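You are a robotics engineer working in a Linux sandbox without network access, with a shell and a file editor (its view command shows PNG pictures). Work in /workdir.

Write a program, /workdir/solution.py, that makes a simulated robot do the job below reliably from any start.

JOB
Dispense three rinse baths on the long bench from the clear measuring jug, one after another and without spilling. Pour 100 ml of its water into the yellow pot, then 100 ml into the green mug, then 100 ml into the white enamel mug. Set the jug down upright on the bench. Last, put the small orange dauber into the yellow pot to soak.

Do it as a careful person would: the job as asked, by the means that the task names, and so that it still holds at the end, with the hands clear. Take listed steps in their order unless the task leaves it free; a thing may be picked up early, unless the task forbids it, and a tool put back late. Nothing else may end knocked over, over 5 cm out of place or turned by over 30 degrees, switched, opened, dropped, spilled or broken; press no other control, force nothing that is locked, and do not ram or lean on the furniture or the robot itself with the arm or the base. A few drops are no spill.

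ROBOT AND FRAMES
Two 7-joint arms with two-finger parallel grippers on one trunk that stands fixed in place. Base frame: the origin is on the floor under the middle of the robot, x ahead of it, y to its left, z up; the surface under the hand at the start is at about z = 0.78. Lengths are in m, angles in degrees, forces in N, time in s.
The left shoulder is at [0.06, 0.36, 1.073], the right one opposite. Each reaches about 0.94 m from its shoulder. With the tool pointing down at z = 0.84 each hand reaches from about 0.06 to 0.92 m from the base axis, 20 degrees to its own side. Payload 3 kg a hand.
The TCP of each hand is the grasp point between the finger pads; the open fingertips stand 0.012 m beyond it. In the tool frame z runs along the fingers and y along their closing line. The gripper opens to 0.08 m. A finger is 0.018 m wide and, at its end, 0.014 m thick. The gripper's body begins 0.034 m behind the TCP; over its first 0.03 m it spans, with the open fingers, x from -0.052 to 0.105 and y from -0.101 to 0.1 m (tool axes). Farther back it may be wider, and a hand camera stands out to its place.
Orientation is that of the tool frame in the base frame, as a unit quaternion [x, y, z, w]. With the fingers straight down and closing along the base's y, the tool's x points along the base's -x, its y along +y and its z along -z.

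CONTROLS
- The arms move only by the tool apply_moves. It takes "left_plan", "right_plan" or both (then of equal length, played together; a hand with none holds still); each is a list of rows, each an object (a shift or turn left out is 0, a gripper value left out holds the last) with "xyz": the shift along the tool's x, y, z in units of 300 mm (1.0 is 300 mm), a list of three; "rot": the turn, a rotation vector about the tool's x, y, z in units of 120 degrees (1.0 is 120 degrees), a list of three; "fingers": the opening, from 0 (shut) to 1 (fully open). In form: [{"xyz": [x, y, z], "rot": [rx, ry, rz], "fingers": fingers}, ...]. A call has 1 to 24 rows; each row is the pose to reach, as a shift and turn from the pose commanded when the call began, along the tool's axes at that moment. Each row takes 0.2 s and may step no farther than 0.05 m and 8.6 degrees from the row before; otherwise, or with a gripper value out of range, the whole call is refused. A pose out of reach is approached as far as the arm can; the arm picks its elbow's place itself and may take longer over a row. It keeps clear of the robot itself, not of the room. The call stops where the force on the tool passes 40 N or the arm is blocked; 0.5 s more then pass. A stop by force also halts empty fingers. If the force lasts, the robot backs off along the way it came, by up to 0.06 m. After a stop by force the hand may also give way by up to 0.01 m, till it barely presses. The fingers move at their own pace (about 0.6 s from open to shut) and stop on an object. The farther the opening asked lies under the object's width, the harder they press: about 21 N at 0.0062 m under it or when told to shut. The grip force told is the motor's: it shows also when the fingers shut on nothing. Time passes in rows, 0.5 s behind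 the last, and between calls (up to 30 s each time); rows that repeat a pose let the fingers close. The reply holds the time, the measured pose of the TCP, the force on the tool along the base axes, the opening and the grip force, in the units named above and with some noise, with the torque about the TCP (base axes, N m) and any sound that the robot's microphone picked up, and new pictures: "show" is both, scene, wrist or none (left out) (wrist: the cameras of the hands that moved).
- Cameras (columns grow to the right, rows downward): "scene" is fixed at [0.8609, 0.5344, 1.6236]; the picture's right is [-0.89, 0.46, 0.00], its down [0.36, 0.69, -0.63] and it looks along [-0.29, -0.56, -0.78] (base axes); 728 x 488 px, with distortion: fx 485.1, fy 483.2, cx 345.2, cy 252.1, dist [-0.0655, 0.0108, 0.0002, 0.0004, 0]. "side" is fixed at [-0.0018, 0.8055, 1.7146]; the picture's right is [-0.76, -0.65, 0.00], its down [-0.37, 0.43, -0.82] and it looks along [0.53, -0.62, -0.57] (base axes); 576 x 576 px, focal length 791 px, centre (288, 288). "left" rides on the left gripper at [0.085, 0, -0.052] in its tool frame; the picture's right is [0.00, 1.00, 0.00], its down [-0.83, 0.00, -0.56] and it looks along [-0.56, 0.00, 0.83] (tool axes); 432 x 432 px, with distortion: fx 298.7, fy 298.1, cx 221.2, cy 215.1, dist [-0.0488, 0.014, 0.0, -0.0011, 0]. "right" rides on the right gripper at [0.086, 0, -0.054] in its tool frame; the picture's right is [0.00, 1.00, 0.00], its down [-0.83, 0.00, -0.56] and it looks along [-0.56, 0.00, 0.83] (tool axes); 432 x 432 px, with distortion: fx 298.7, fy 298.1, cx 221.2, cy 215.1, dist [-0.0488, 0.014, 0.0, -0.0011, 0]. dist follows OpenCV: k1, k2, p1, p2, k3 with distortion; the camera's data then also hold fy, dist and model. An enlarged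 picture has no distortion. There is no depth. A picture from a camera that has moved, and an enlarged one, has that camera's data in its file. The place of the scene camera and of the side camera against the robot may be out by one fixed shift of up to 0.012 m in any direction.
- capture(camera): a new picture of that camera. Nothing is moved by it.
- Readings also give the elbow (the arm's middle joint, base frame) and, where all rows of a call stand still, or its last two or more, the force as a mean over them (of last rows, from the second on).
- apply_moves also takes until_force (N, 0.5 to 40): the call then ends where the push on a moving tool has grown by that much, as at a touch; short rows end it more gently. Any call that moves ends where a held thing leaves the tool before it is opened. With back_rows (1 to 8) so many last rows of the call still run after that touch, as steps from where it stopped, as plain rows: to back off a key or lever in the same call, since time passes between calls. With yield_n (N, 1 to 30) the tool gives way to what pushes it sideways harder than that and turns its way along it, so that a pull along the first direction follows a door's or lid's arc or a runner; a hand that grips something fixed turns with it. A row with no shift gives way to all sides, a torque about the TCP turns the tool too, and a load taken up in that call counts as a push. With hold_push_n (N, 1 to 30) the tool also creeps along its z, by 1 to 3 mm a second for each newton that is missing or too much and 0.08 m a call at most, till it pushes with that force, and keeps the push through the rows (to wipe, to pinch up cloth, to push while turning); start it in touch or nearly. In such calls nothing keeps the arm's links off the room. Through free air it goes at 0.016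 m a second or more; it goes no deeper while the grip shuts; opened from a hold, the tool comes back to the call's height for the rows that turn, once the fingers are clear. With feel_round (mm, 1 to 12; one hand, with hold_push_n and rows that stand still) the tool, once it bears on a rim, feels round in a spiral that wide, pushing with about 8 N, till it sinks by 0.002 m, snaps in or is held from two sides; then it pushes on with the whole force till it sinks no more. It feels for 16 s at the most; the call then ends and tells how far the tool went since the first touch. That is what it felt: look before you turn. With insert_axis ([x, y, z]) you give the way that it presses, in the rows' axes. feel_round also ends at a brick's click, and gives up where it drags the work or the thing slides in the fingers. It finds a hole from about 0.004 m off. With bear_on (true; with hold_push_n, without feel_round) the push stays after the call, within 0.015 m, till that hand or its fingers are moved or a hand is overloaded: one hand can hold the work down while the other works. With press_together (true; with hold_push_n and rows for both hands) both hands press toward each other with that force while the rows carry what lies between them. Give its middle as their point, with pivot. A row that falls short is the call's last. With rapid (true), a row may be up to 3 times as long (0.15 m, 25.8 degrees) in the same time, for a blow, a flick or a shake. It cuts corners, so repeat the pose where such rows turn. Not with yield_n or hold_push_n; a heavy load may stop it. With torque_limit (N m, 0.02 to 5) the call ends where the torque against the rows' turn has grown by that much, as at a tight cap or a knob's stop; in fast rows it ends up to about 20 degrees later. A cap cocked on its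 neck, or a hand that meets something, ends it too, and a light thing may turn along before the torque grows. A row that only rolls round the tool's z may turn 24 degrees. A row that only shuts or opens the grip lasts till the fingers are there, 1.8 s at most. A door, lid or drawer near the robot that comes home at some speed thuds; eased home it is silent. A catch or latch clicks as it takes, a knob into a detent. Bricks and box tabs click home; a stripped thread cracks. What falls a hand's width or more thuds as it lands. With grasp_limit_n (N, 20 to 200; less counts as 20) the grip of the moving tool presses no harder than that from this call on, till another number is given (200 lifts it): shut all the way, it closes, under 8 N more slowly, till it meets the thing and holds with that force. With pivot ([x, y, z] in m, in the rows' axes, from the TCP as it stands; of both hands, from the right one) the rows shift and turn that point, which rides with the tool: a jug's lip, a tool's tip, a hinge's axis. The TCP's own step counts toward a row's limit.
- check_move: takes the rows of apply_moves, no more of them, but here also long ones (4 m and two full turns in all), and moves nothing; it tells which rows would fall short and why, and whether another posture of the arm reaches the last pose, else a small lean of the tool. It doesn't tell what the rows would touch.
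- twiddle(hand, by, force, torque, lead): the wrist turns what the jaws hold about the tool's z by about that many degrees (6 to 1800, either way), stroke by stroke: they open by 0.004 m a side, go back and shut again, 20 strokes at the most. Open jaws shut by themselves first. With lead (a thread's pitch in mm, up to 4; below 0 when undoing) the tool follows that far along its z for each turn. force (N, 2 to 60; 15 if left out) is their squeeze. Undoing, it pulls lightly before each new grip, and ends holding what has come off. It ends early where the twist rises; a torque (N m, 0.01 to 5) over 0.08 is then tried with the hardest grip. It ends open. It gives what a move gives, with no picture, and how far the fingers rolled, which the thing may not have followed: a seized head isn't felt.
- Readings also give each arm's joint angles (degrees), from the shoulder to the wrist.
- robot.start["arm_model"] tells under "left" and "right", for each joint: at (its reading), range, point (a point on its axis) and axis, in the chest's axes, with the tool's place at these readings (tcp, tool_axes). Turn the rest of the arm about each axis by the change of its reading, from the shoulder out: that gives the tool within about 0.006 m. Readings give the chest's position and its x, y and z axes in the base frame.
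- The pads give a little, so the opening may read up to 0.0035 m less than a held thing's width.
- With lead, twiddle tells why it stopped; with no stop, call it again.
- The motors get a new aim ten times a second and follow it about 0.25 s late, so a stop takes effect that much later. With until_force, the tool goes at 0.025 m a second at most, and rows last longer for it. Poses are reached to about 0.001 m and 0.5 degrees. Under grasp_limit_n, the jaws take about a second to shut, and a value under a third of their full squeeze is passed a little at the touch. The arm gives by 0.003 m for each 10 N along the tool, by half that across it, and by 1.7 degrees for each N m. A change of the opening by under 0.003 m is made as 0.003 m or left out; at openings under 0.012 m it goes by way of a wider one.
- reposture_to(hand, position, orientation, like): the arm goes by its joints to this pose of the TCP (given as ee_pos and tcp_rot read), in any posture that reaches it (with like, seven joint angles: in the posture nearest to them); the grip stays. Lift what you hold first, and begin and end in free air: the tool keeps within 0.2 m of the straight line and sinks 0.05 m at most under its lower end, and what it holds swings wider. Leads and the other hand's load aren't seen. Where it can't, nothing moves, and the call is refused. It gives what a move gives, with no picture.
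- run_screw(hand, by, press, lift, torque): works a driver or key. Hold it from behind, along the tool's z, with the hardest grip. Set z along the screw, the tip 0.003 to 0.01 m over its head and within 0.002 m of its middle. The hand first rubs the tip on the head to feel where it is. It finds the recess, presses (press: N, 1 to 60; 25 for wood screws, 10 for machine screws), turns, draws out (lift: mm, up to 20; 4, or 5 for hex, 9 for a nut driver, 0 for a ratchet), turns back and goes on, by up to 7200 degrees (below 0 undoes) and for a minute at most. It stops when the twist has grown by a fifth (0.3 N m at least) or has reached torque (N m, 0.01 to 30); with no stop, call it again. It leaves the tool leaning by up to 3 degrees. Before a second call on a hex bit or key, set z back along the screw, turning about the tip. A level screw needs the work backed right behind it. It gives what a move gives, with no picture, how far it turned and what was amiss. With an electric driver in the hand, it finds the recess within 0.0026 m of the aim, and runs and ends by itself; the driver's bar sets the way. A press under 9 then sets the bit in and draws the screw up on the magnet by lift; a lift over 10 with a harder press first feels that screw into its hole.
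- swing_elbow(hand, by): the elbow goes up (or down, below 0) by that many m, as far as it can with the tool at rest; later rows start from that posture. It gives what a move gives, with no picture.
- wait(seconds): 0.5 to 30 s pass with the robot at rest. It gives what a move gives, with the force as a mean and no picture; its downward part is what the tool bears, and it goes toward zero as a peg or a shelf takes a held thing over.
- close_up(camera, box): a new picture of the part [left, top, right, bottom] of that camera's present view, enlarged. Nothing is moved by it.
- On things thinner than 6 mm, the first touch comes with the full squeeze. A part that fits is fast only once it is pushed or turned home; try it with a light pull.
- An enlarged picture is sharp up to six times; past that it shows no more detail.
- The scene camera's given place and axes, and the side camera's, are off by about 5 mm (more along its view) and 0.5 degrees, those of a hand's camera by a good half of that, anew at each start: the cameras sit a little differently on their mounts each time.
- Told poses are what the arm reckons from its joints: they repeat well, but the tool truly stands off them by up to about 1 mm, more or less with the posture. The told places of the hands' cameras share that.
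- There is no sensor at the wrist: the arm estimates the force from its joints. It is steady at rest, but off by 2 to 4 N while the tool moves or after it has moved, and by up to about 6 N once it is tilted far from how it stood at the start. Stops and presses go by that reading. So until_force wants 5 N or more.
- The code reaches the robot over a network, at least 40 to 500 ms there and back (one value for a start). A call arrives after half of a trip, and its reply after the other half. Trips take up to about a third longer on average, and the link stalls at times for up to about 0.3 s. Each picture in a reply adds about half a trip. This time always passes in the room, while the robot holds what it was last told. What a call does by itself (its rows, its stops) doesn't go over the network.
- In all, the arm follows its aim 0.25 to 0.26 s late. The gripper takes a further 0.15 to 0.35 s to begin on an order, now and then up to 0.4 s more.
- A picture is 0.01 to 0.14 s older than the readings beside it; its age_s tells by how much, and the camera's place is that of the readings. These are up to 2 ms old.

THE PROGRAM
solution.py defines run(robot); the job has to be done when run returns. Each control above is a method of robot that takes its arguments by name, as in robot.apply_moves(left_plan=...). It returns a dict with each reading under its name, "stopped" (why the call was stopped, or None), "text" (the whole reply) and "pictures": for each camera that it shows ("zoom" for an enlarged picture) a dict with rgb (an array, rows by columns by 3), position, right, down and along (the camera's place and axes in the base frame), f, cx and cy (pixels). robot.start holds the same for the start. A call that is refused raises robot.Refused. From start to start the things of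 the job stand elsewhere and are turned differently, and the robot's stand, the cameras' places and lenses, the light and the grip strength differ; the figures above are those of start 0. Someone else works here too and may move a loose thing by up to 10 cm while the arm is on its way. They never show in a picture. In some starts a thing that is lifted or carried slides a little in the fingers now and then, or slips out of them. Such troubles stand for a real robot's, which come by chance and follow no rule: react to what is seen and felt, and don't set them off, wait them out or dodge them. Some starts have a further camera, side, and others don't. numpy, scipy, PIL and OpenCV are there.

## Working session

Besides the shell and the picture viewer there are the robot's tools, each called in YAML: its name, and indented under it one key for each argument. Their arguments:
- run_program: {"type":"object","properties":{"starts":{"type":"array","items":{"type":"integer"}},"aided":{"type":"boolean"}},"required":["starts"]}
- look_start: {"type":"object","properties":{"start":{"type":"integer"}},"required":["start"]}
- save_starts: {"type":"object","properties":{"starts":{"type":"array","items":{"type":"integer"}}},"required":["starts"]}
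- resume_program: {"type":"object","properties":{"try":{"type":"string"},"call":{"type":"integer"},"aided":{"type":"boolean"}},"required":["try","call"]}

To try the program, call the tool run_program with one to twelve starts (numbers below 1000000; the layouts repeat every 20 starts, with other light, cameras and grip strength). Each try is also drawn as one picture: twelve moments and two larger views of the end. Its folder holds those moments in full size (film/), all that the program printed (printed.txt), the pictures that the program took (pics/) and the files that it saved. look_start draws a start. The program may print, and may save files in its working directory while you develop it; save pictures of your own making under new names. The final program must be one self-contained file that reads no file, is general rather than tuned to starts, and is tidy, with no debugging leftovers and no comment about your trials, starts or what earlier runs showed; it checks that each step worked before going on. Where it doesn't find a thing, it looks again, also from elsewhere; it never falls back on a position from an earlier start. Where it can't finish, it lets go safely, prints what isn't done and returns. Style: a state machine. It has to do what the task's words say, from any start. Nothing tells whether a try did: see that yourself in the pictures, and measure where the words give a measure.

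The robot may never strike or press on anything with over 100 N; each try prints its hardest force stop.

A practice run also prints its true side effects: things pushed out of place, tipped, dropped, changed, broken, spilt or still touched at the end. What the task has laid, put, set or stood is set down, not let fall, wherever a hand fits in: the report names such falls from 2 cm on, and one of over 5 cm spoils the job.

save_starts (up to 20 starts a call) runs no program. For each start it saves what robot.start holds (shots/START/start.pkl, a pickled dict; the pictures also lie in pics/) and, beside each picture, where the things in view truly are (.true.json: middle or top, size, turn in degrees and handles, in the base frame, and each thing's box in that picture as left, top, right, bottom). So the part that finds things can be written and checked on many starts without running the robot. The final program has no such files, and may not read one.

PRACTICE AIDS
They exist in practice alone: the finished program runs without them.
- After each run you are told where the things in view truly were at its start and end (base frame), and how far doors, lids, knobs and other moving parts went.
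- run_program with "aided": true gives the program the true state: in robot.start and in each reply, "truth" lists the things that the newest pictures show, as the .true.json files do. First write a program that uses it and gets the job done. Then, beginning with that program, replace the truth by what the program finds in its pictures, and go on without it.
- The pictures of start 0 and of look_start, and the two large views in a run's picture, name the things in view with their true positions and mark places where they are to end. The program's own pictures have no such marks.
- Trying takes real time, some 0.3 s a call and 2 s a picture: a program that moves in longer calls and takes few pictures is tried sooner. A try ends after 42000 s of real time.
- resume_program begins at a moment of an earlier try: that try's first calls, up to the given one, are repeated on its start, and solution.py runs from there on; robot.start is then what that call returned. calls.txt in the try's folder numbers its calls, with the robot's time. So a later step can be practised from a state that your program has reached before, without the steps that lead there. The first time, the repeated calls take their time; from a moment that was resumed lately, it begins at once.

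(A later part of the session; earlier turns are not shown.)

View /workdir/dev/m.png

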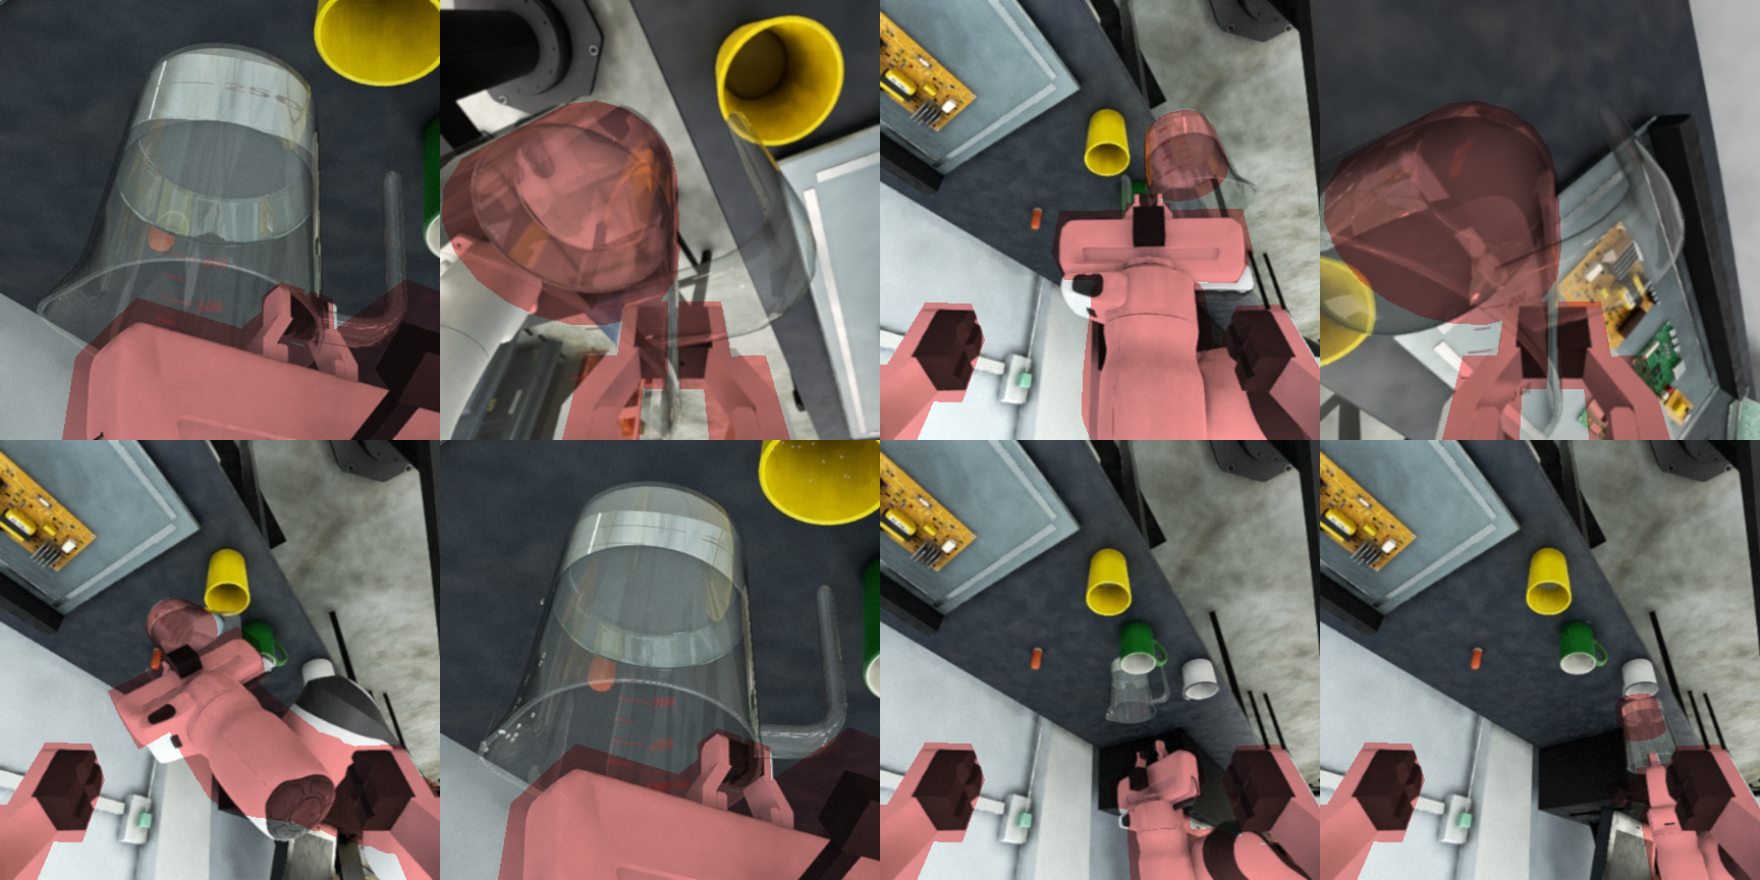

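```bash
cd /workdir; wc -l src/*; ls dev; cat src/s8_job.py
```

```text
  105 src/s1_geometry.py
  164 src/s2_shapes.py
  161 src/s3_view.py
  248 src/s4_find.py
  201 src/s5_arm.py
  163 src/s6_pour.py
   75 src/s7_eyes.py
  379 src/s8_job.py
 1496 total
_flag.py
build.py
ctlfit.py
data.py
e1.py
e2.py
e3.py
e4.py
e5.py
e6.py
e7.py
e8.py
ed.py
fing.py
fing2.py
fingshape.py
fit0.py
fitall.py
fitcups.py
fitjug.py
jugfit.npy
lib0.py
look.pkl
m.png
m2.png
mk.sh
mont.py
ortho.py
rect.py
rect2.py
scene0.png
scene1.png
scene2.png
scene3.png
scene4.png
slides.py
summ.py
t_bench.py
t_box.py
t_col.py
t_dbg.py
t_find.py
t_find2.py
t_g.py
t_g2.py
t_g3.py
t_h.py
t_h2.py
t_handle.py
t_held.py
t_look.py
t_plan.py
t_show.py
t_side.py
t_side2.py
t_side3.py
t_tri.py
t_weir.py
t_weir2.py
util.py
weir017.pkl
wrap.py
from s6_pour import *  # BUILD-DROP
from s7_eyes import *  # BUILD-DROP


# ---------------------------------------------------------------- the job

class State(Enum):
    SURVEY = auto()
    TAKE_JUG = auto()
    FETCH_JUG = auto()
    GAUGE = auto()
    POUR = auto()
    SET_DOWN = auto()
    TAKE_DAUBER = auto()
    SOAK = auto()
    CHECK = auto()
    RECOVER = auto()
    GIVE_UP = auto()
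    DONE = auto()


class Job:
    """The state machine. Each state is the method of the same name, which returns the next state."""
    MAX_STEPS, MAX_SETBACKS = 70, 10

    def __init__(self, robot):
        self.room = Room(find_bench([View(robot.start['pictures'][side]) for side in SIDES]))
        self.arms = {side: Arm(robot, side, self.room) for side in SIDES}
        self.eyes = Eyes(robot, self.room, self.arms)
        self.refused = robot.Refused
        self.arm = self.held = self.grip = None     # the arm at work, what it holds and how
        self.fresh_grip = None                      # that grip as it was before any sliding
        self.volume, self.gauged = 400.0, False     # the water in the jug; nominal until it is gauged
        self.due = list(CUPS)                       # the cups that still wait for water
        self.bath = 0.0                             # the water in the first of them
        self.tipped = None                          # the tilts of a dose that is not yet gauged
        self.leads = [(0.0, DOSE / 2)]              # for each dose: how far it ran ahead as a tilt, and its size
        self.jug_down = self.soaking = False

    # ------------------------------------------------------------ moving and looking

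    def other(self, arm):
        return self.arms['left' if arm.side == 'right' else 'right']

    def travel(self, arm, goals, costs=0.0, **options):
        """Go to the best of the goals; tells whether there was one."""
        choice = arm.choose([[goal] for goal in goals], costs, **options)
        if choice:
            arm.glide(goals[choice[0]], choice[1], **(CAREFULLY if 'hull' in options else {}))
        return bool(choice)

    def parking(self, arm):
        """Poses out of the way beside the work, with the camera on it; the best comes first."""
        side = SIDES[arm.side]
        return [looking([min(0.34, self.room.edge + 0.04) + x, (0.52 + y) * side, 1.28 + z],
                        [self.room.middle, 0.02 * side, 0.82], UP)
                for x, y, z in ((0, 0, 0), (0.05, 0, 0.05), (0.05, -0.05, 0.05), (0, 0.05, 0))]

    def park(self, arm):
        if not self.travel(arm, self.parking(arm), 3 * np.arange(4)):
            arm.repose(shift(0.4, 0.4 * SIDES[arm.side], 1.2) @ FINGERS_DOWN)
            self.travel(arm, self.parking(arm), 3 * np.arange(4))

    def overlook(self, arm, x, y, height=1.35):
        """Put the camera high over that place; tells whether the arm could."""
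        eye = np.array([x, y, height])
        home = (arm.shoulder - eye) * [1, 1, 0]
        turns = np.array([0, 45, -45, 90, -90])
        goals = [looking(eye, [x + 0.02, y / 2, 0.8], turn(z=angle)[:3, :3] @ home) for angle in turns]
        return self.travel(arm, goals, abs(turns) / 10)

    def look(self):
        """Bring all that stands on the bench up to date; gives the things seen and the working hand's view."""
        self.arm.rest(0.5)
        views = {side: self.eyes.view(side) for side in SIDES}
        loose = [thing for thing in THINGS if thing != self.held]
        return [thing for thing in loose if self.eyes.locate(thing, list(views.values()))], views[self.arm.side]

    def moved(self, layout, things=THINGS, by=0.012):
        return any(apart(self.room.things[thing], layout[thing]) > by for thing in things if thing != self.held)

    def grasp(self, arm, thing, grip, long_way):
        """Come down on a thing, looking again at each stage, and close the fingers on it."""
        if self.arm not in (None, arm):
            self.park(self.arm)
        self.arm, layout, (narrowest, widest) = arm, dict(self.room.things), WIDTHS[thing]
        arm.glide(shift(z=HOVER) @ layout[thing] @ grip, long_way, opening=widest + 0.028)
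        if thing not in self.look()[0] or self.moved(layout):
            raise Stopped(f'things have moved near the {thing}')
        arm.glide(shift(z=0.06) @ self.room.things[thing] @ grip, step=0.025)
        self.look()
        if self.moved(layout):
            raise Stopped(f'things have moved near the {thing}')
        goal = self.room.things[thing] @ grip
        if arm.touch(goal) and apart(arm.measured, goal) > 0.004:
            raise Stopped(f'the hand met something on its way down to the {thing}')
        arm.set_fingers(0)
        if not narrowest < arm.opening < widest:
            raise Stopped(f'the fingers missed the {thing}')
        self.held, self.grip, self.fresh_grip = thing, grip, grip
        arm.glide(shift(z=0.015) @ arm.pose, step=0.005)
        self.check_hold()
        arm.glide(shift(z=CARRY if thing == JUG else HOVER) @ goal, step=0.025)
        self.check_hold()

    def holds(self):
        return self.held is not None and self.arm.opening > WIDTHS[self.held][0]

    def check_hold(self):
        if not self.holds():
            raise Stopped(f'the {self.held} has left the fingers')

    def measure_jug(self):
        """Show the jug to the other hand, to learn how it hangs in the fingers; gives its water, or None."""
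        arm, watcher = self.arm, self.other(self.arm)
        goals, costs = gauging_poses(self.room, self.grip, watcher.pose)
        least, most = (max(self.volume - 2 * DOSE, 20), self.volume + 15) if self.gauged else (200, 700)
        levels = np.arange(level_of(least), level_of(most), 0.0003)
        for _ in range(3):
            self.travel(arm, goals, costs, **laden(self.grip))
            arm.rest(1.5)
            self.check_hold()
            view = self.eyes.enlarged(self.eyes.view(watcher.side), carried(arm.measured @ inverse(self.grip), JUG_HULL))
            grip, level, rim, water = fit_carried(view, arm.measured, self.grip, levels)
            if rim > 0.55:
                self.grip = grip
                if water > 0.4:
                    return volume_below(level)
            costs = costs + 10 * (apart(goals, arm.pose) < 0.07)
        return None

    def lead(self):
        """How much farther than reckoned the doses have run so far, as a tilt."""
        leads, sizes = zip(*self.leads)
        return np.average(leads, weights=sizes)

    def prospect(self, arm, grip):
        """What it costs to take the jug by that grip and to pour what is due, and the way round to it."""
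        errand = down_to(self.room.things[JUG] @ grip)
        (cost,), (long_way,), (path,) = arm.rate(errand[None], without=(JUG,))
        if not np.isfinite(cost):
            return np.inf, long_way
        arm, watcher = arm.after(np.concatenate([path, errand[::-1]])), self.parking(self.other(arm))[0]
        for later, cup in enumerate(self.due):
            _, jugs, costs = ways_to_pour(self.room, cup, self.volume - later * DOSE, watcher)
            ratings, _, paths = arm.rate(jugs @ grip, **laden(grip))
            best = np.argmin(ratings + costs)
            if not np.isfinite(ratings[best] + costs[best]):
                return (cost + 20 * (len(self.due) - later) if later else np.inf), long_way
            cost += ratings[best] + costs[best]
            arm = arm.after(paths[best, :-len(jugs[best]) + 1])
        return cost, long_way

    # ------------------------------------------------------------ the states

    def survey(self):
        """Find all things from above, from further places if need be, and park both hands."""
        missing, views = [thing for thing in THINGS if not (thing == DAUBER and self.soaking)], []
        for x, y in ((0.02, 0.17), (-0.1, 0.2), (0.12, 0.17), (0.02, 0.3)):
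            for side, arm in self.arms.items():
                self.overlook(arm, self.room.middle + x, y * SIDES[side])
            arm.rest(0.5)
            latest = [self.eyes.view(side) for side in SIDES]
            missing = [thing for thing in missing if not self.eyes.locate(thing, latest, afresh=True)]
            views += latest
            if not missing:
                break
        for arm in self.arms.values():
            self.park(arm)
        if missing:
            raise Failure(f'cannot find the {" or the ".join(map(str, missing))}')
        if not self.eyes.calibrated:
            arm.rest(0.5)
            self.eyes.swivel(views + [self.eyes.view(side) for side in SIDES])
            for thing in THINGS:
                self.eyes.locate(thing, views, afresh=True)
        self.arm = None
        return State.TAKE_DAUBER if self.jug_down and not self.due else State.TAKE_JUG

    def take_jug(self):
        """Take the jug by the arm and the grip that suit the pours best."""
        options = [(*self.prospect(arm, grip), arm, grip) for arm in self.arms.values() for grip in POURING_GRIPS]
        cost, long_way, arm, grip = min(options, key=lambda option: option[0])
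        if not np.isfinite(cost):
            return State.FETCH_JUG
        self.grasp(arm, JUG, grip, long_way)
        return State.GAUGE

    def fetch_jug(self):
        """The jug cannot be taken for pouring where it stands: take it anyhow, to move it."""
        errands = [down_to(self.room.things[JUG] @ grip) for grip in FETCHING_GRIPS]
        for arm in sorted(self.arms.values(), key=lambda arm: np.linalg.norm(self.room.things[JUG][:3, 3] - arm.shoulder)):
            choice = arm.choose(errands, without=(JUG,))
            if choice:
                self.grasp(arm, JUG, FETCHING_GRIPS[choice[0]], choice[1])
                return State.SET_DOWN
        raise Failure('the jug is out of reach')

    def gauge(self):
        """Book the last dose by the water that is left. A jug that has slid far is set down and gripped anew."""
        volume = self.measure_jug()
        if self.tipped is not None:
            reckoned = outflow(self.volume, self.tipped + self.lead())
            dose = reckoned if volume is None else max(self.volume - volume, 0.1)
            lead = brentq(lambda extra: outflow(self.volume, self.tipped + extra) - dose, -30, 30)
            self.leads.append((lead, DOSE - self.bath))
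            self.volume, self.bath, self.tipped = self.volume - dose, self.bath + dose, None
            if self.bath > DOSE - 7:
                print(f'{self.due.pop(0)}: {self.bath:.0f} ml')
                self.bath = 0.0
        elif not self.gauged:
            if volume is None:
                raise Stopped('the water in the jug does not show')
            self.volume, self.gauged = volume, True
        slid, spun = (self.grip - self.fresh_grip)[2, 3], rotation_vector(inverse(self.fresh_grip) @ self.grip)
        firm = slid < 0.011 and np.linalg.norm(spun) < 9
        suitable = any(grip is self.fresh_grip for grip in POURING_GRIPS)
        return State.POUR if self.due and firm and suitable else State.SET_DOWN

    def pour(self):
        """Carry the jug to the next cup, make sure of that cup's place, and tip out what it still lacks."""
        arm, cup, grip, layout = self.arm, self.due[0], self.grip, dict(self.room.things)
        pours, jugs, costs = ways_to_pour(self.room, cup, self.volume, self.other(arm).pose)
        choice = arm.choose(jugs @ grip, costs, **laden(grip))
        if not choice:
            return State.SET_DOWN
        pour = pours[choice[0]]
        arm.glide(pour.jug([0])[0] @ grip, choice[1], **CAREFULLY)
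        self.look()
        if self.moved(layout, by=0.008):
            return State.POUR
        try:
            arm.play(pour.jug(pour.ready * eased(16)) @ grip)
            seen, view = self.look()
            self.check_hold()
            if self.moved(layout, [cup]):
                return State.POUR
            grip = grip @ inverse(arm.measured) @ arm.pose      # the arm gives under the load
            self.tipped = dosing_tilts(self.volume, DOSE - self.bath) - self.lead()
            arm.play(pour.jug(pour.ready + (self.tipped[0] - pour.ready) * eased(6)) @ grip)
            arm.play(pour.jug(self.tipped) @ grip)
        finally:
            arm.play(pour.jug(tilt(arm.pose @ inverse(grip)) * (1 - eased(18))) @ grip)
        return State.GAUGE

    def set_down(self):
        """Stand the jug on a free place: for good, or to grip it anew."""
        arm, layout = self.arm, dict(self.room.things)
        places, costs = jug_places(self.room, bool(self.due))
        choice = arm.choose([down_to(place @ self.grip) for place in places], costs, **laden(self.grip))
        if not choice:
            raise Failure('there is no place for the jug')
        goal = places[choice[0]] @ self.grip
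        arm.glide(shift(z=CARRY) @ goal, choice[1], **CAREFULLY)
        self.look()
        self.check_hold()
        if self.moved(layout):
            return State.SET_DOWN
        self.room.things[JUG] = places[choice[0]]
        self.put_down()
        if JUG not in self.look()[0]:
            raise Stopped('the jug does not show where it was set down')
        self.jug_down = not self.due
        return State.TAKE_DAUBER if self.jug_down else State.TAKE_JUG

    def put_down(self):
        """Lower what is held, from above its place, until the bench bears it; then let go."""
        arm, goal = self.arm, self.room.things[self.held] @ self.grip
        arm.glide(shift(z=0.065) @ goal, step=0.025)
        arm.touch(shift(z=-0.005) @ goal)
        if arm.measured[2, 3] > goal[2, 3] + 0.03:
            raise Stopped(f'the {self.held} met something over the bench')
        self.let_go(min(arm.opening + 0.03, MAX_OPENING))

    def let_go(self, opening):
        self.arm.set_fingers(opening)
        self.held = None
        self.arm.glide(shift(z=HOVER) @ self.arm.pose, step=0.025)

    def take_dauber(self):
        """Take the dauber with the arm that reaches both it and the pot best."""
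        dauber, options = self.room.things[DAUBER], []
        grips, costs = dauber_grips(self.room)
        errands = np.stack([down_to(dauber @ grip) for grip in grips])
        for arm in self.arms.values():
            ratings, long_way, paths = arm.rate(errands, **DAUBER_HAND)
            for index in np.argsort(ratings + costs)[:3]:
                if np.isfinite(ratings[index]):
                    tools, depths = dips(self.room.things[POT], grips[index], 0.025)
                    later = arm.after(np.concatenate([paths[index], errands[index, ::-1]]))
                    onward = later.rate(np.stack([down_to(tool) for tool in tools]), without=(DAUBER, POT))[0] + depths
                    options.append((ratings[index] + costs[index] + onward.min(), arm, grips[index], long_way[index]))
        cost, arm, grip, long_way = min(options, key=lambda option: option[0], default=(np.inf, None, None, None))
        if not np.isfinite(cost):
            raise Failure('no arm can bring the dauber to the pot')
        self.grasp(arm, DAUBER, grip, long_way)
        return State.SOAK

    def soak(self):
        """Lower the dauber into the pot as far as the fingers fit, and let it go."""
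        arm, layout = self.arm, dict(self.room.things)
        opening = arm.opening + 0.005
        tools, costs = dips(layout[POT], self.grip, opening)
        choice = arm.choose([down_to(tool) for tool in tools], costs, without=(DAUBER, POT))
        if not choice:
            raise Failure('the pot is out of reach')
        goal = tools[choice[0]]
        for height in (0.12, 0.075):
            arm.glide(shift(z=height) @ goal, choice[1] and height > 0.1, step=0.03)
            seen, _ = self.look()
            self.check_hold()
            if POT not in seen or self.moved(layout):
                arm.glide(shift(z=0.12) @ goal)
                return State.SOAK
            goal = shift(*(self.room.things[POT] - layout[POT])[:3, 3]) @ tools[choice[0]]
        arm.touch(goal)
        self.let_go(opening)
        return State.CHECK

    def check(self):
        """Look into the pot for the dauber."""
        pot = self.room.things[POT]
        eye = pot[:3, 3] + [0, 0, 0.36]
        home = (self.arm.shoulder - eye) * [1, 1, 0]
        self.travel(self.arm, [looking(eye, pot[:3, 3], turn(z=angle)[:3, :3] @ home) for angle in range(0, 360, 30)])
        _, view = self.look()
        xs, ys = (pot[axis, 3] + np.arange(-0.03, 0.0301, 0.001) for axis in (0, 1))
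        self.soaking = view.plan(view.coloured('orange'), xs, ys, 0.04)[0].sum() > 80
        if not self.soaking:
            raise Stopped('the dauber does not show in the pot')
        self.park(self.arm)
        return State.DONE

    def recover(self):
        """After a setback: rise clear, and take up the job from what is still in the hand."""
        arm = self.arm
        if arm is None:
            return State.SURVEY
        if self.holds():
            arm.glide(shift(z=max(BENCH_Z + 0.25 - arm.pose[2, 3], 0.01)) @ arm.pose, step=0.025)
            return State.SOAK if self.held == DAUBER else State.GAUGE
        arm.set_fingers(min(arm.opening + 0.02, MAX_OPENING))
        self.held = None
        arm.glide(shift(z=max(BENCH_Z + 0.27 - arm.pose[2, 3], 0.01)) @ arm.pose, step=0.025)
        self.park(arm)
        return State.SURVEY

    def give_up(self):
        """Put back what is in the hand, and tell what is not done."""
        undone = [f'the bath in the {cup}' for cup in self.due]
        undone += ['setting the jug down'] * (not self.jug_down) + ['soaking the dauber'] * (not self.soaking)
        print('Not done:', ', '.join(undone) or 'moving the hands clear')
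        with contextlib.suppress(Stopped, self.refused):
            if self.held:
                above = shift(z=HOVER) @ self.room.things[self.held] @ self.grip
                self.arm.glide(shift(z=max(above[2, 3] - self.arm.pose[2, 3], 0.001)) @ self.arm.pose, **CAREFULLY)
                self.travel(self.arm, [above], **laden(self.grip) if self.held == JUG else DAUBER_HAND)
                self.put_down()
            for arm in self.arms.values():
                self.park(arm)
        return State.DONE


def run(robot):
    job, state, setbacks = Job(robot), State.SURVEY, 0
    for step in itertools.count():
        if state is State.DONE:
            break
        try:
            state = getattr(job, state.name.lower())()
        except (Stopped, robot.Refused) as trouble:
            print(f'{state.name}: {trouble}')
            setbacks += 1
            state = State.RECOVER if setbacks < job.MAX_SETBACKS else State.GIVE_UP
        except (Failure, ValueError) as failure:
            print(f'{state.name}: {failure}')
            state = State.GIVE_UP
        if step == job.MAX_STEPS:
            state = State.GIVE_UP
```

```bash
cd /workdir; cat src/s1_geometry.py src/s2_shapes.py src/s3_view.py
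```

```text
"""Pour three 100 ml rinse baths from the measuring jug, set the jug down and soak the dauber.

The things are found by fitting their outlines to the camera pictures. The jug is held by its wall,
beside the handle. A dose is set by how far the jug is tipped, and checked by its water level.
Lengths are in m, volumes in ml and angles in degrees; poses are 4 x 4 matrices in the base frame.
"""
import contextlib
import copy
import itertools
from dataclasses import dataclass
from enum import Enum, auto

import cv2
import numpy as np
from scipy.ndimage import gaussian_filter1d, maximum_filter
from scipy.optimize import brentq
from scipy.spatial.transform import Rotation

BENCH_Z = 0.78
BENCH_DEPTH = 0.60
SIDES = {'left': 1, 'right': -1}
UP = np.array([0.0, 0.0, 1.0])


class Failure(Exception):
    """The job cannot go on."""


# ---------------------------------------------------------------- geometry

def shift(x=0.0, y=0.0, z=0.0):
    pose = np.eye(4)
    pose[:3, 3] = x, y, z
    return pose


def turn(x=0.0, y=0.0, z=0.0):
    """The turn by a rotation vector."""
    pose = np.eye(4)
    pose[:3, :3] = Rotation.from_rotvec([x, y, z], degrees=True).as_matrix()
    return pose


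def nudge(six):
    """A shift (the first three numbers) and a turn (the last three) as one pose."""
    return shift(*six[:3]) @ turn(*six[3:6])


def framed(origin, x, y, z):
    pose = shift(*origin)
    pose[:3, :3] = Rotation.from_matrix(np.stack([x, y, z], 1)).as_matrix()
    return pose


def inverse(pose):
    return np.linalg.inv(pose)


def carried(pose, points):
    """Points given in the frame of a pose (or of a stack of poses), in the outer frame."""
    return points @ np.swapaxes(pose[..., :3, :3], -1, -2) + pose[..., None, :3, 3]


def rotation_vector(pose):
    return Rotation.from_matrix(pose[..., :3, :3]).as_rotvec(degrees=True)


def heading(pose):
    """The compass direction of a pose's x axis."""
    return np.degrees(np.arctan2(pose[..., 1, 0], pose[..., 0, 0]))


def tilt(pose):
    """The angle between a pose's z axis and the vertical."""
    return np.degrees(np.arccos(np.clip(pose[..., 2, 2], -1, 1)))


def wrapped(angle):
    return (angle + 180) % 360 - 180


def apart(pose, other):
    return np.linalg.norm(pose[..., :3, 3] - other[..., :3, 3], axis=-1)


def unit(vector):
    return vector / np.linalg.norm(vector, axis=-1, keepdims=True)


def ring(radius, height, angles):
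    """Points round the z axis; the arguments broadcast."""
    angles = np.radians(angles)
    return np.stack(np.broadcast_arrays(radius * np.cos(angles), radius * np.sin(angles), height), -1).reshape(-1, 3)


def lattice(xs, ys, zs):
    return np.array(list(itertools.product(xs, ys, zs)), float)


def standing(x, y, yaw=0.0, height=0.0):
    """The pose of an upright thing, that high over the bench."""
    return shift(x, y, BENCH_Z + height) @ turn(z=yaw)


FINGERS_DOWN = turn(y=180)
from s1_geometry import *  # BUILD-DROP


# ---------------------------------------------------------------- the things and the hand

@dataclass(frozen=True)
class Cup:
    name: str
    height: float
    rim: float          # outer radius at the top
    mouth: float        # inner radius at the top
    foot: float         # outer radius at the bench
    seam: tuple         # radius and height of the line round the top where its shade changes
    handle: float       # how far the handle stands out from the axis

    def __str__(self):
        return self.name


POT = Cup('yellow pot', 0.100, 0.0380, 0.0350, 0.0334, (0.0365, 0.1000), 0.0)
MUG = Cup('green mug', 0.095, 0.0399, 0.0365, 0.0380, (0.0384, 0.0944), 0.080)
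ENAMEL = Cup('enamel mug', 0.080, 0.0450, 0.0400, 0.0408, (0.0416, 0.0765), 0.076)
CUPS = (POT, MUG, ENAMEL)
JUG, DAUBER = 'jug', 'dauber'
THINGS = (*CUPS, JUG, DAUBER)

# The jug's frame lies in the middle of its bottom, with x toward the spout.
JUG_HEIGHT, JUG_FLOOR, JUG_RIM = 0.1446, 0.0044, 0.0587
SPOUT_OUT, SPOUT_WIDTH, SPOUT_FOOT = 0.0116, 12.3, 0.115
HANDLE_BAR = np.linspace([-0.0938, 0, 0.04], [-0.096, 0, 0.112], 12)
HANDLE_TOP = np.linspace([-0.064, 0, 0.1342], [-0.082, 0, 0.1345], 8)
LIP = np.array([JUG_RIM + SPOUT_OUT, 0.0, JUG_HEIGHT])


def jug_outer(height):
    return 0.04995 + 0.0663 * height


def jug_inner(height):
    return 0.0481 + 0.0637 * height


def spout(height, angles):
    """How far the spout bulges from the wall."""
    rise = np.clip((height - SPOUT_FOOT) / (JUG_HEIGHT - SPOUT_FOOT), 0, 1)
    return SPOUT_OUT * rise * np.exp(-0.5 * (wrapped(angles) / SPOUT_WIDTH) ** 2)


def jug_hull():
    """Points on the outside of the jug, closest along the side that it pours from."""
    def wall(heights, angles):
        return ring(jug_outer(heights[:, None]) + spout(heights[:, None], angles), heights[:, None], angles)
    return np.vstack([wall(np.linspace(0, JUG_HEIGHT, 5), np.arange(20, 341, 20)),
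                      wall(np.linspace(0, JUG_HEIGHT, 19), np.zeros(1)),
                      ring(0.022, 0.0, np.arange(0, 360, 60)),
                      lattice([-0.101], [-0.01, 0.01], [0.022, 0.08, 0.135])])


JUG_HULL = jug_hull()
JUG_SLICES = np.linspace(JUG_FLOOR, JUG_HEIGHT, 1403)


def volume_below(level):
    """The water in the upright jug when it stands that high."""
    low, high = jug_inner(JUG_FLOOR), jug_inner(level)
    return 1e6 * np.pi * (level - JUG_FLOOR) * (low * low + low * high + high * high) / 3


def level_of(volume):
    return np.interp(volume, volume_below(JUG_SLICES), JUG_SLICES)


def volume_at_brim(tilts):
    """The water that just runs over at each tilt: at the lip or, tipped far, at the root of the spout."""
    cos, sin = np.cos(np.radians(tilts))[:, None], np.sin(np.radians(tilts))[:, None]
    crest = np.maximum(*((height * cos - (jug_inner(height) + out) * sin) for height, out in CRESTS)) - 0.0008
    radii = jug_inner(JUG_SLICES)
    wet = np.arccos(np.clip((JUG_SLICES * cos - crest) / sin / radii, -1, 1))
    return 1e6 * (radii ** 2 * (wet - np.sin(wet) * np.cos(wet))).mean(1) * (JUG_HEIGHT - JUG_FLOOR)


CRESTS = (JUG_HEIGHT, SPOUT_OUT), (0.123, 0.0)      # height, and how far out from the wall
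BRIM_TILTS = np.arange(86, 5, -0.5)
BRIM_VOLUMES = volume_at_brim(BRIM_TILTS)


def brim_tilt(volume):
    return np.interp(volume, BRIM_VOLUMES, BRIM_TILTS)


# The dauber's frame lies in the middle of its foot; the profile gives radius and height.
DAUBER_PROFILE = np.array([[0.0105, 0.0], [0.0115, 0.007], [0.009, 0.018], [0.0105, 0.046], [0.0075, 0.053]])
DAUBER_HULL = ring(DAUBER_PROFILE[:, :1], DAUBER_PROFILE[:, 1:], np.arange(0, 360, 30))

MAX_OPENING = 0.08
CAMERA = framed([0.0862, 0, -0.0535], [0, 1, 0], [-0.8266, 0, -0.5628], [-0.5628, 0, 0.8266])


def hand_hull(opening=MAX_OPENING):
    """Points on the outside of the fingers, the palm and what is mounted on it, in the tool frame."""
    depths = np.arange(0.012, -0.033, -0.002)
    backs = opening / 2 + np.interp(-depths, [0.005, 0.02], [0.0132, 0.024])
    fingers = [[x, sign * y, z] for y, z in zip(backs, depths) for sign in (1, -1) for x in (-0.009, 0.009)]
    across, narrow = np.linspace(-0.1, 0.1, 11), np.linspace(-0.022, 0.022, 3)
    palm = [lattice([-x, x], across, [z]) for x, z in ((0.015, -0.033), (0.029, -0.047), (0.032, -0.09))]
    mounted = [lattice([x], narrow, [z]) for x, z in ((-0.053, -0.042), (-0.053, -0.083), (-0.04, -0.042),
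                                                      (0.069, -0.058), (0.088, -0.044), (0.113, -0.072))]
    return np.vstack([fingers, *palm, *mounted])


HAND_HULL = hand_hull()


# ---------------------------------------------------------------- what must not be touched

class Room:
    """The furniture as boxes, and the things that stand on the bench as upright cylinders."""

    def __init__(self, bench_edge):
        self.edge = bench_edge
        self.middle = bench_edge + 0.2
        self.things = {}
        wall = bench_edge + BENCH_DEPTH
        self.boxes = np.array([
            [[wall - 0.03, -2, 0], [3, 2, 3]],                        # the wall and what hangs on it
            [[bench_edge + 0.17, 0.44, 0], [3, 2, 1.02]],             # the case on the left
            [[bench_edge + 0.26, 0.46, 0], [3, 2, 3]],                # the screen on that case
            [[bench_edge, -2, 0], [3, -0.31, BENCH_Z + 0.04]],        # the tray on the right
            [[-1, -2, 0], [0.18, 2, 1.0]]])                           # the robot's own mount

    def cylinders(self, without=()):
        """x, y, radius and top of each."""
        rows = []
        for thing, pose in self.things.items():
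            if thing in without:
                continue
            if thing == JUG:
                parts = [(0, 0, 0.06, JUG_HEIGHT), (0.055, 0, 0.017, JUG_HEIGHT), (-0.083, 0, 0.021, JUG_HEIGHT)]
            elif thing == DAUBER:
                parts = [(0, z, 0.013, 0.012 + 0.042 * pose[2, 2] + pose[2, 3] - BENCH_Z) for z in (0.01, 0.043)]
            else:
                parts = [(0, 0, thing.rim, thing.height)]
                parts += [(x, 0, 0.012, thing.height - 0.004) for x in np.arange(thing.handle - 0.012, 0.04, -0.015)]
            rows += [(*(pose @ [x, 0, z, 1])[:2], radius, BENCH_Z + top) for x, z, radius, top in parts]
        return rows

    def gap(self, points, without=()):
        """How far each point stays from the furniture and the things (the bench top aside)."""
        x, y, z = np.moveaxis(points.astype(np.float32), -1, 0)
        gap = np.full(x.shape, np.inf, np.float32)
        for low, high in self.boxes.tolist():
            outside = [np.maximum(a - value, value - b) for value, a, b in zip((x, y, z), low, high)]
            gap = np.minimum(gap, np.maximum(np.maximum(outside[0], outside[1]), outside[2]))
        for cx, cy, radius, top in self.cylinders(without):
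            gap = np.minimum(gap, np.maximum(np.hypot(x - cx, y - cy) - radius, z - top))
        return gap

    def lift(self, points, margin):
        """How far each set of the jug's points has to rise to clear the bench and the other things."""
        x, y, z = np.moveaxis(points, -1, 0)
        floor = np.full(z.shape, BENCH_Z + 0.01)
        for cx, cy, radius, top in self.cylinders(without=(JUG,)):
            floor = np.where(np.hypot(x - cx, y - cy) < radius + margin, np.maximum(floor, top), floor)
        return (floor + margin - z).max(-1)
from s1_geometry import *  # BUILD-DROP


# ---------------------------------------------------------------- pictures

COLOURS = {     # the range of hues, the least saturation and the least brightness
    'yellow': (34, 68, 0.55, 14), 'green': (85, 165, 0.33, 14), 'orange': (4, 28, 0.45, 60)}


class View:
    """A picture and the camera that took it; `mount` corrects the camera's told pose."""

    def __init__(self, picture, mount=np.eye(4), camera=None):
        self.rgb, self.camera = picture['rgb'], camera
        self.told = framed(picture['position'], picture['right'], picture['down'], picture['along'])
        self.pose = self.told @ mount
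        self.focal = np.array([picture['f'], picture.get('fy', picture['f'])])
        self.centre = np.array([picture['cx'], picture['cy']])
        self.distortion = np.zeros(5) if picture.get('dist') is None else picture['dist']
        self.size = np.array(self.rgb.shape[1::-1])
        self.clear = np.ones(self.rgb.shape[:2], np.uint8)
        self.tone = cv2.GaussianBlur(np.log(self.rgb.astype(np.float32) + 25), (0, 0), 0.7)

    @property
    def eye(self):
        return self.pose[:3, 3]

    def pixels(self, points):
        local = (points - self.eye) @ self.pose[:3, :3]
        flat = np.clip(local[..., :2] / np.maximum(local[..., 2:], 1e-3), -1.5, 1.5)
        x, y = flat[..., 0], flat[..., 1]
        k1, k2, p1, p2, k3 = self.distortion
        r2 = x * x + y * y
        radial = 1 + r2 * (k1 + r2 * (k2 + r2 * k3))
        bent = np.stack([x * radial + 2 * p1 * x * y + p2 * (r2 + 2 * x * x),
                         y * radial + 2 * p2 * x * y + p1 * (r2 + 2 * y * y)], -1)
        return bent * self.focal + self.centre

    def shows(self, pixels):
        column, row = np.moveaxis(np.clip(pixels, 0, self.size - 1).astype(int), -1, 0)
        return ((pixels > 2) & (pixels < self.size - 3)).all(-1) & (self.clear[row, column] > 0)

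    def blank_out(self, solids):
        """Ignore what lies behind these convex solids, each given by points."""
        for points in solids:
            if ((points - self.eye) @ self.pose[:3, 2]).min() > 0.02:
                cv2.fillConvexPoly(self.clear, cv2.convexHull(self.pixels(points).astype(np.int32)), 0)

    def scale(self, point):
        """Pixels for each metre at that point."""
        return self.focal[0] / max((point - self.eye) @ self.pose[:3, 2], 0.02)

    def spot(self, pixel, height):
        """The point that high over the bench which is seen at a pixel."""
        aim = np.asarray(pixel, float)
        for _ in range(4):
            ray = self.pose[:3, :3] @ [*(aim - self.centre) / self.focal, 1]
            aim = aim + pixel - self.pixels(self.eye + ray)
        return self.eye + ray * (BENCH_Z + height - self.eye[2]) / min(ray[2], -1e-3)

    def coloured(self, name):
        """1 for each pixel that has that colour, else 0."""
        blurred = cv2.GaussianBlur(self.rgb.astype(np.float32), (0, 0), 0.7)
        hue, saturation, value = cv2.split(cv2.cvtColor(blurred, cv2.COLOR_RGB2HSV))
        if name == 'pale':
            return ((saturation < 0.3) & (value > 60)).astype(np.float32)
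        low, high, rich, bright = COLOURS[name]
        return ((hue > low) & (hue < high) & (saturation > rich) & (value > bright)).astype(np.float32)

    def plan(self, image, xs, ys, height):
        """An image of this view laid on a level plane (rows along x), and where that is in view."""
        pixels = self.pixels(np.stack(np.broadcast_arrays(xs[:, None], ys, BENCH_Z + height), -1))
        return sampled(image, pixels), self.shows(pixels)


def sampled(image, pixels):
    pixels = pixels.astype(np.float32)
    return cv2.remap(image, pixels[..., 0], pixels[..., 1], cv2.INTER_LINEAR, borderMode=cv2.BORDER_REPLICATE)


def edge_offsets(view, points, ridge, width):
    """Look across a curve for an edge (or a thin bright ridge) within about that width.

    Gives the curve's normals in the picture, how far along them the edge lies, how sure that is,
    and the width, all in pixels.
    """
    pixels = view.pixels(points)
    along = np.gradient(pixels, axis=0)
    along /= np.linalg.norm(along, axis=1, keepdims=True) + 1e-9
    normals = along[:, ::-1] * [-1, 1]
    scale = view.scale(points.mean(0))
    spread = max(width * scale, 0.8)
    offsets = np.arange(-int(3 * spread + 6), int(3 * spread + 6) + 0.1, 0.5)
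    across = pixels[:, None] + normals[:, None] * offsets[:, None]
    profile = sum(sampled(view.tone, across + k * along[:, None]) for k in (-2, 0, 2)) / 3
    if ridge:
        blur = 2 * max(0.0008 * scale, 0.8)
        strength = np.maximum(-gaussian_filter1d(profile.mean(2), blur, axis=1, order=2) * blur ** 2, 0) ** 2
    else:
        strength = ((gaussian_filter1d(profile, 1.5, axis=1, order=1) * 1.5) ** 2).sum(2)
    weights = strength / (strength.max(1, keepdims=True) + 0.02 ** 2) * np.exp(-0.5 * (offsets / spread) ** 2)
    found = (weights * offsets).sum(1) / (weights.sum(1) + 1e-9)
    return normals, found, weights.max(1) * view.shows(pixels), spread


def fit_edges(views, model, guess, doubt, widths):
    """Fit the numbers of a model to the edges in the views, within ever narrower widths.

    `model(numbers, view)` lists curves as (points, is a ridge); `doubt` tells how far each number may
    be off the guess. Gives the numbers and, for each view, how well each curve lies on an edge (0 to 1).
    """
    guess, doubt = np.asarray(guess, float), np.asarray(doubt, float)
    numbers = guess.copy()
    for width in widths:
        normal, pull, support = np.diag(doubt ** -2), (guess - numbers) / doubt ** 2, []
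        for view in views:
            curves = model(numbers, view)
            varied = [model(numbers + change, view) for change in np.diag(doubt * 1e-3)]
            support.append([])
            for k, (points, ridge) in enumerate(curves):
                normals, found, sure, spread = edge_offsets(view, points, ridge, width)
                moves = view.pixels(np.stack([other[k][0] for other in varied])) - view.pixels(points)
                slopes = (moves * normals).sum(2) / (doubt * 1e-3)[:, None]
                normal += slopes * sure @ slopes.T / spread ** 2
                pull += slopes @ (sure * found) / spread ** 2
                support[-1].append(sure.sum() / max(view.shows(view.pixels(points)).sum(), 5))
        numbers = numbers + np.linalg.solve(normal, pull)
    return numbers, np.array(support)


def calibrate(picture, tool):
    """The error in a hand camera's mount, from where it sees the edges of the open fingers."""
    view, steps = View(picture), np.linspace(0, 1, 10)
    edges = [lattice([0.0104], [sign * 0.0485], 0.012 * steps - 0.0039) for sign in (1, -1)]
    edges += [lattice(0.014 * steps - 0.0054, [sign * 0.0475], [-0.0059]) for sign in (1, -1)]
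    points = np.vstack(edges)
    outward = np.sign(points) * [0, 0.0012, 0]
    shifts = lattice(np.arange(-9, 10), np.arange(-9, 10), np.arange(-13.5, 14, 1.5)) / 1000
    outside, inside = (sampled(view.tone.mean(2), view.pixels(
        carried(tool, points + side * outward) - (shifts @ view.told[:3, :3].T)[:, None])) for side in (1, -1))
    rough = shifts[np.clip(outside - inside, -1, 0.7).mean(1).argmax()]

    def model(six, _):
        return [(carried(view.told @ inverse(view.told @ nudge(six)) @ tool, edge), False) for edge in edges]

    six, _ = fit_edges([view], model, [*rough, 0, 0, 0], [0.003] * 3 + [0.005, 0.005, 0.17],
                       [0.0007, 0.0005, 0.0003, 0.0003, 0.0002])
    return nudge(six)


def find_bench(views):
    """The x of the bench's near edge: the bench is a dark band between the floor and the wall."""
    xs, ys = np.arange(0.1, 1.3, 0.004), np.arange(-0.3, 0.4, 0.01)
    depth = round(BENCH_DEPTH / 0.004)
    score = 0
    for view in views:
        tone, shown = view.plan(view.tone.mean(2), xs, ys, 0.0)
        rise = np.clip(np.roll(tone, -3, 0) - np.roll(tone, 3, 0), -0.6, 0.6)
        rise = (rise * (np.roll(shown, -3, 0) & np.roll(shown, 3, 0))).mean(1)
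        score = score + rise[depth:] - rise[:-depth]
    return xs[np.argmax(gaussian_filter1d(score, 2))]
```

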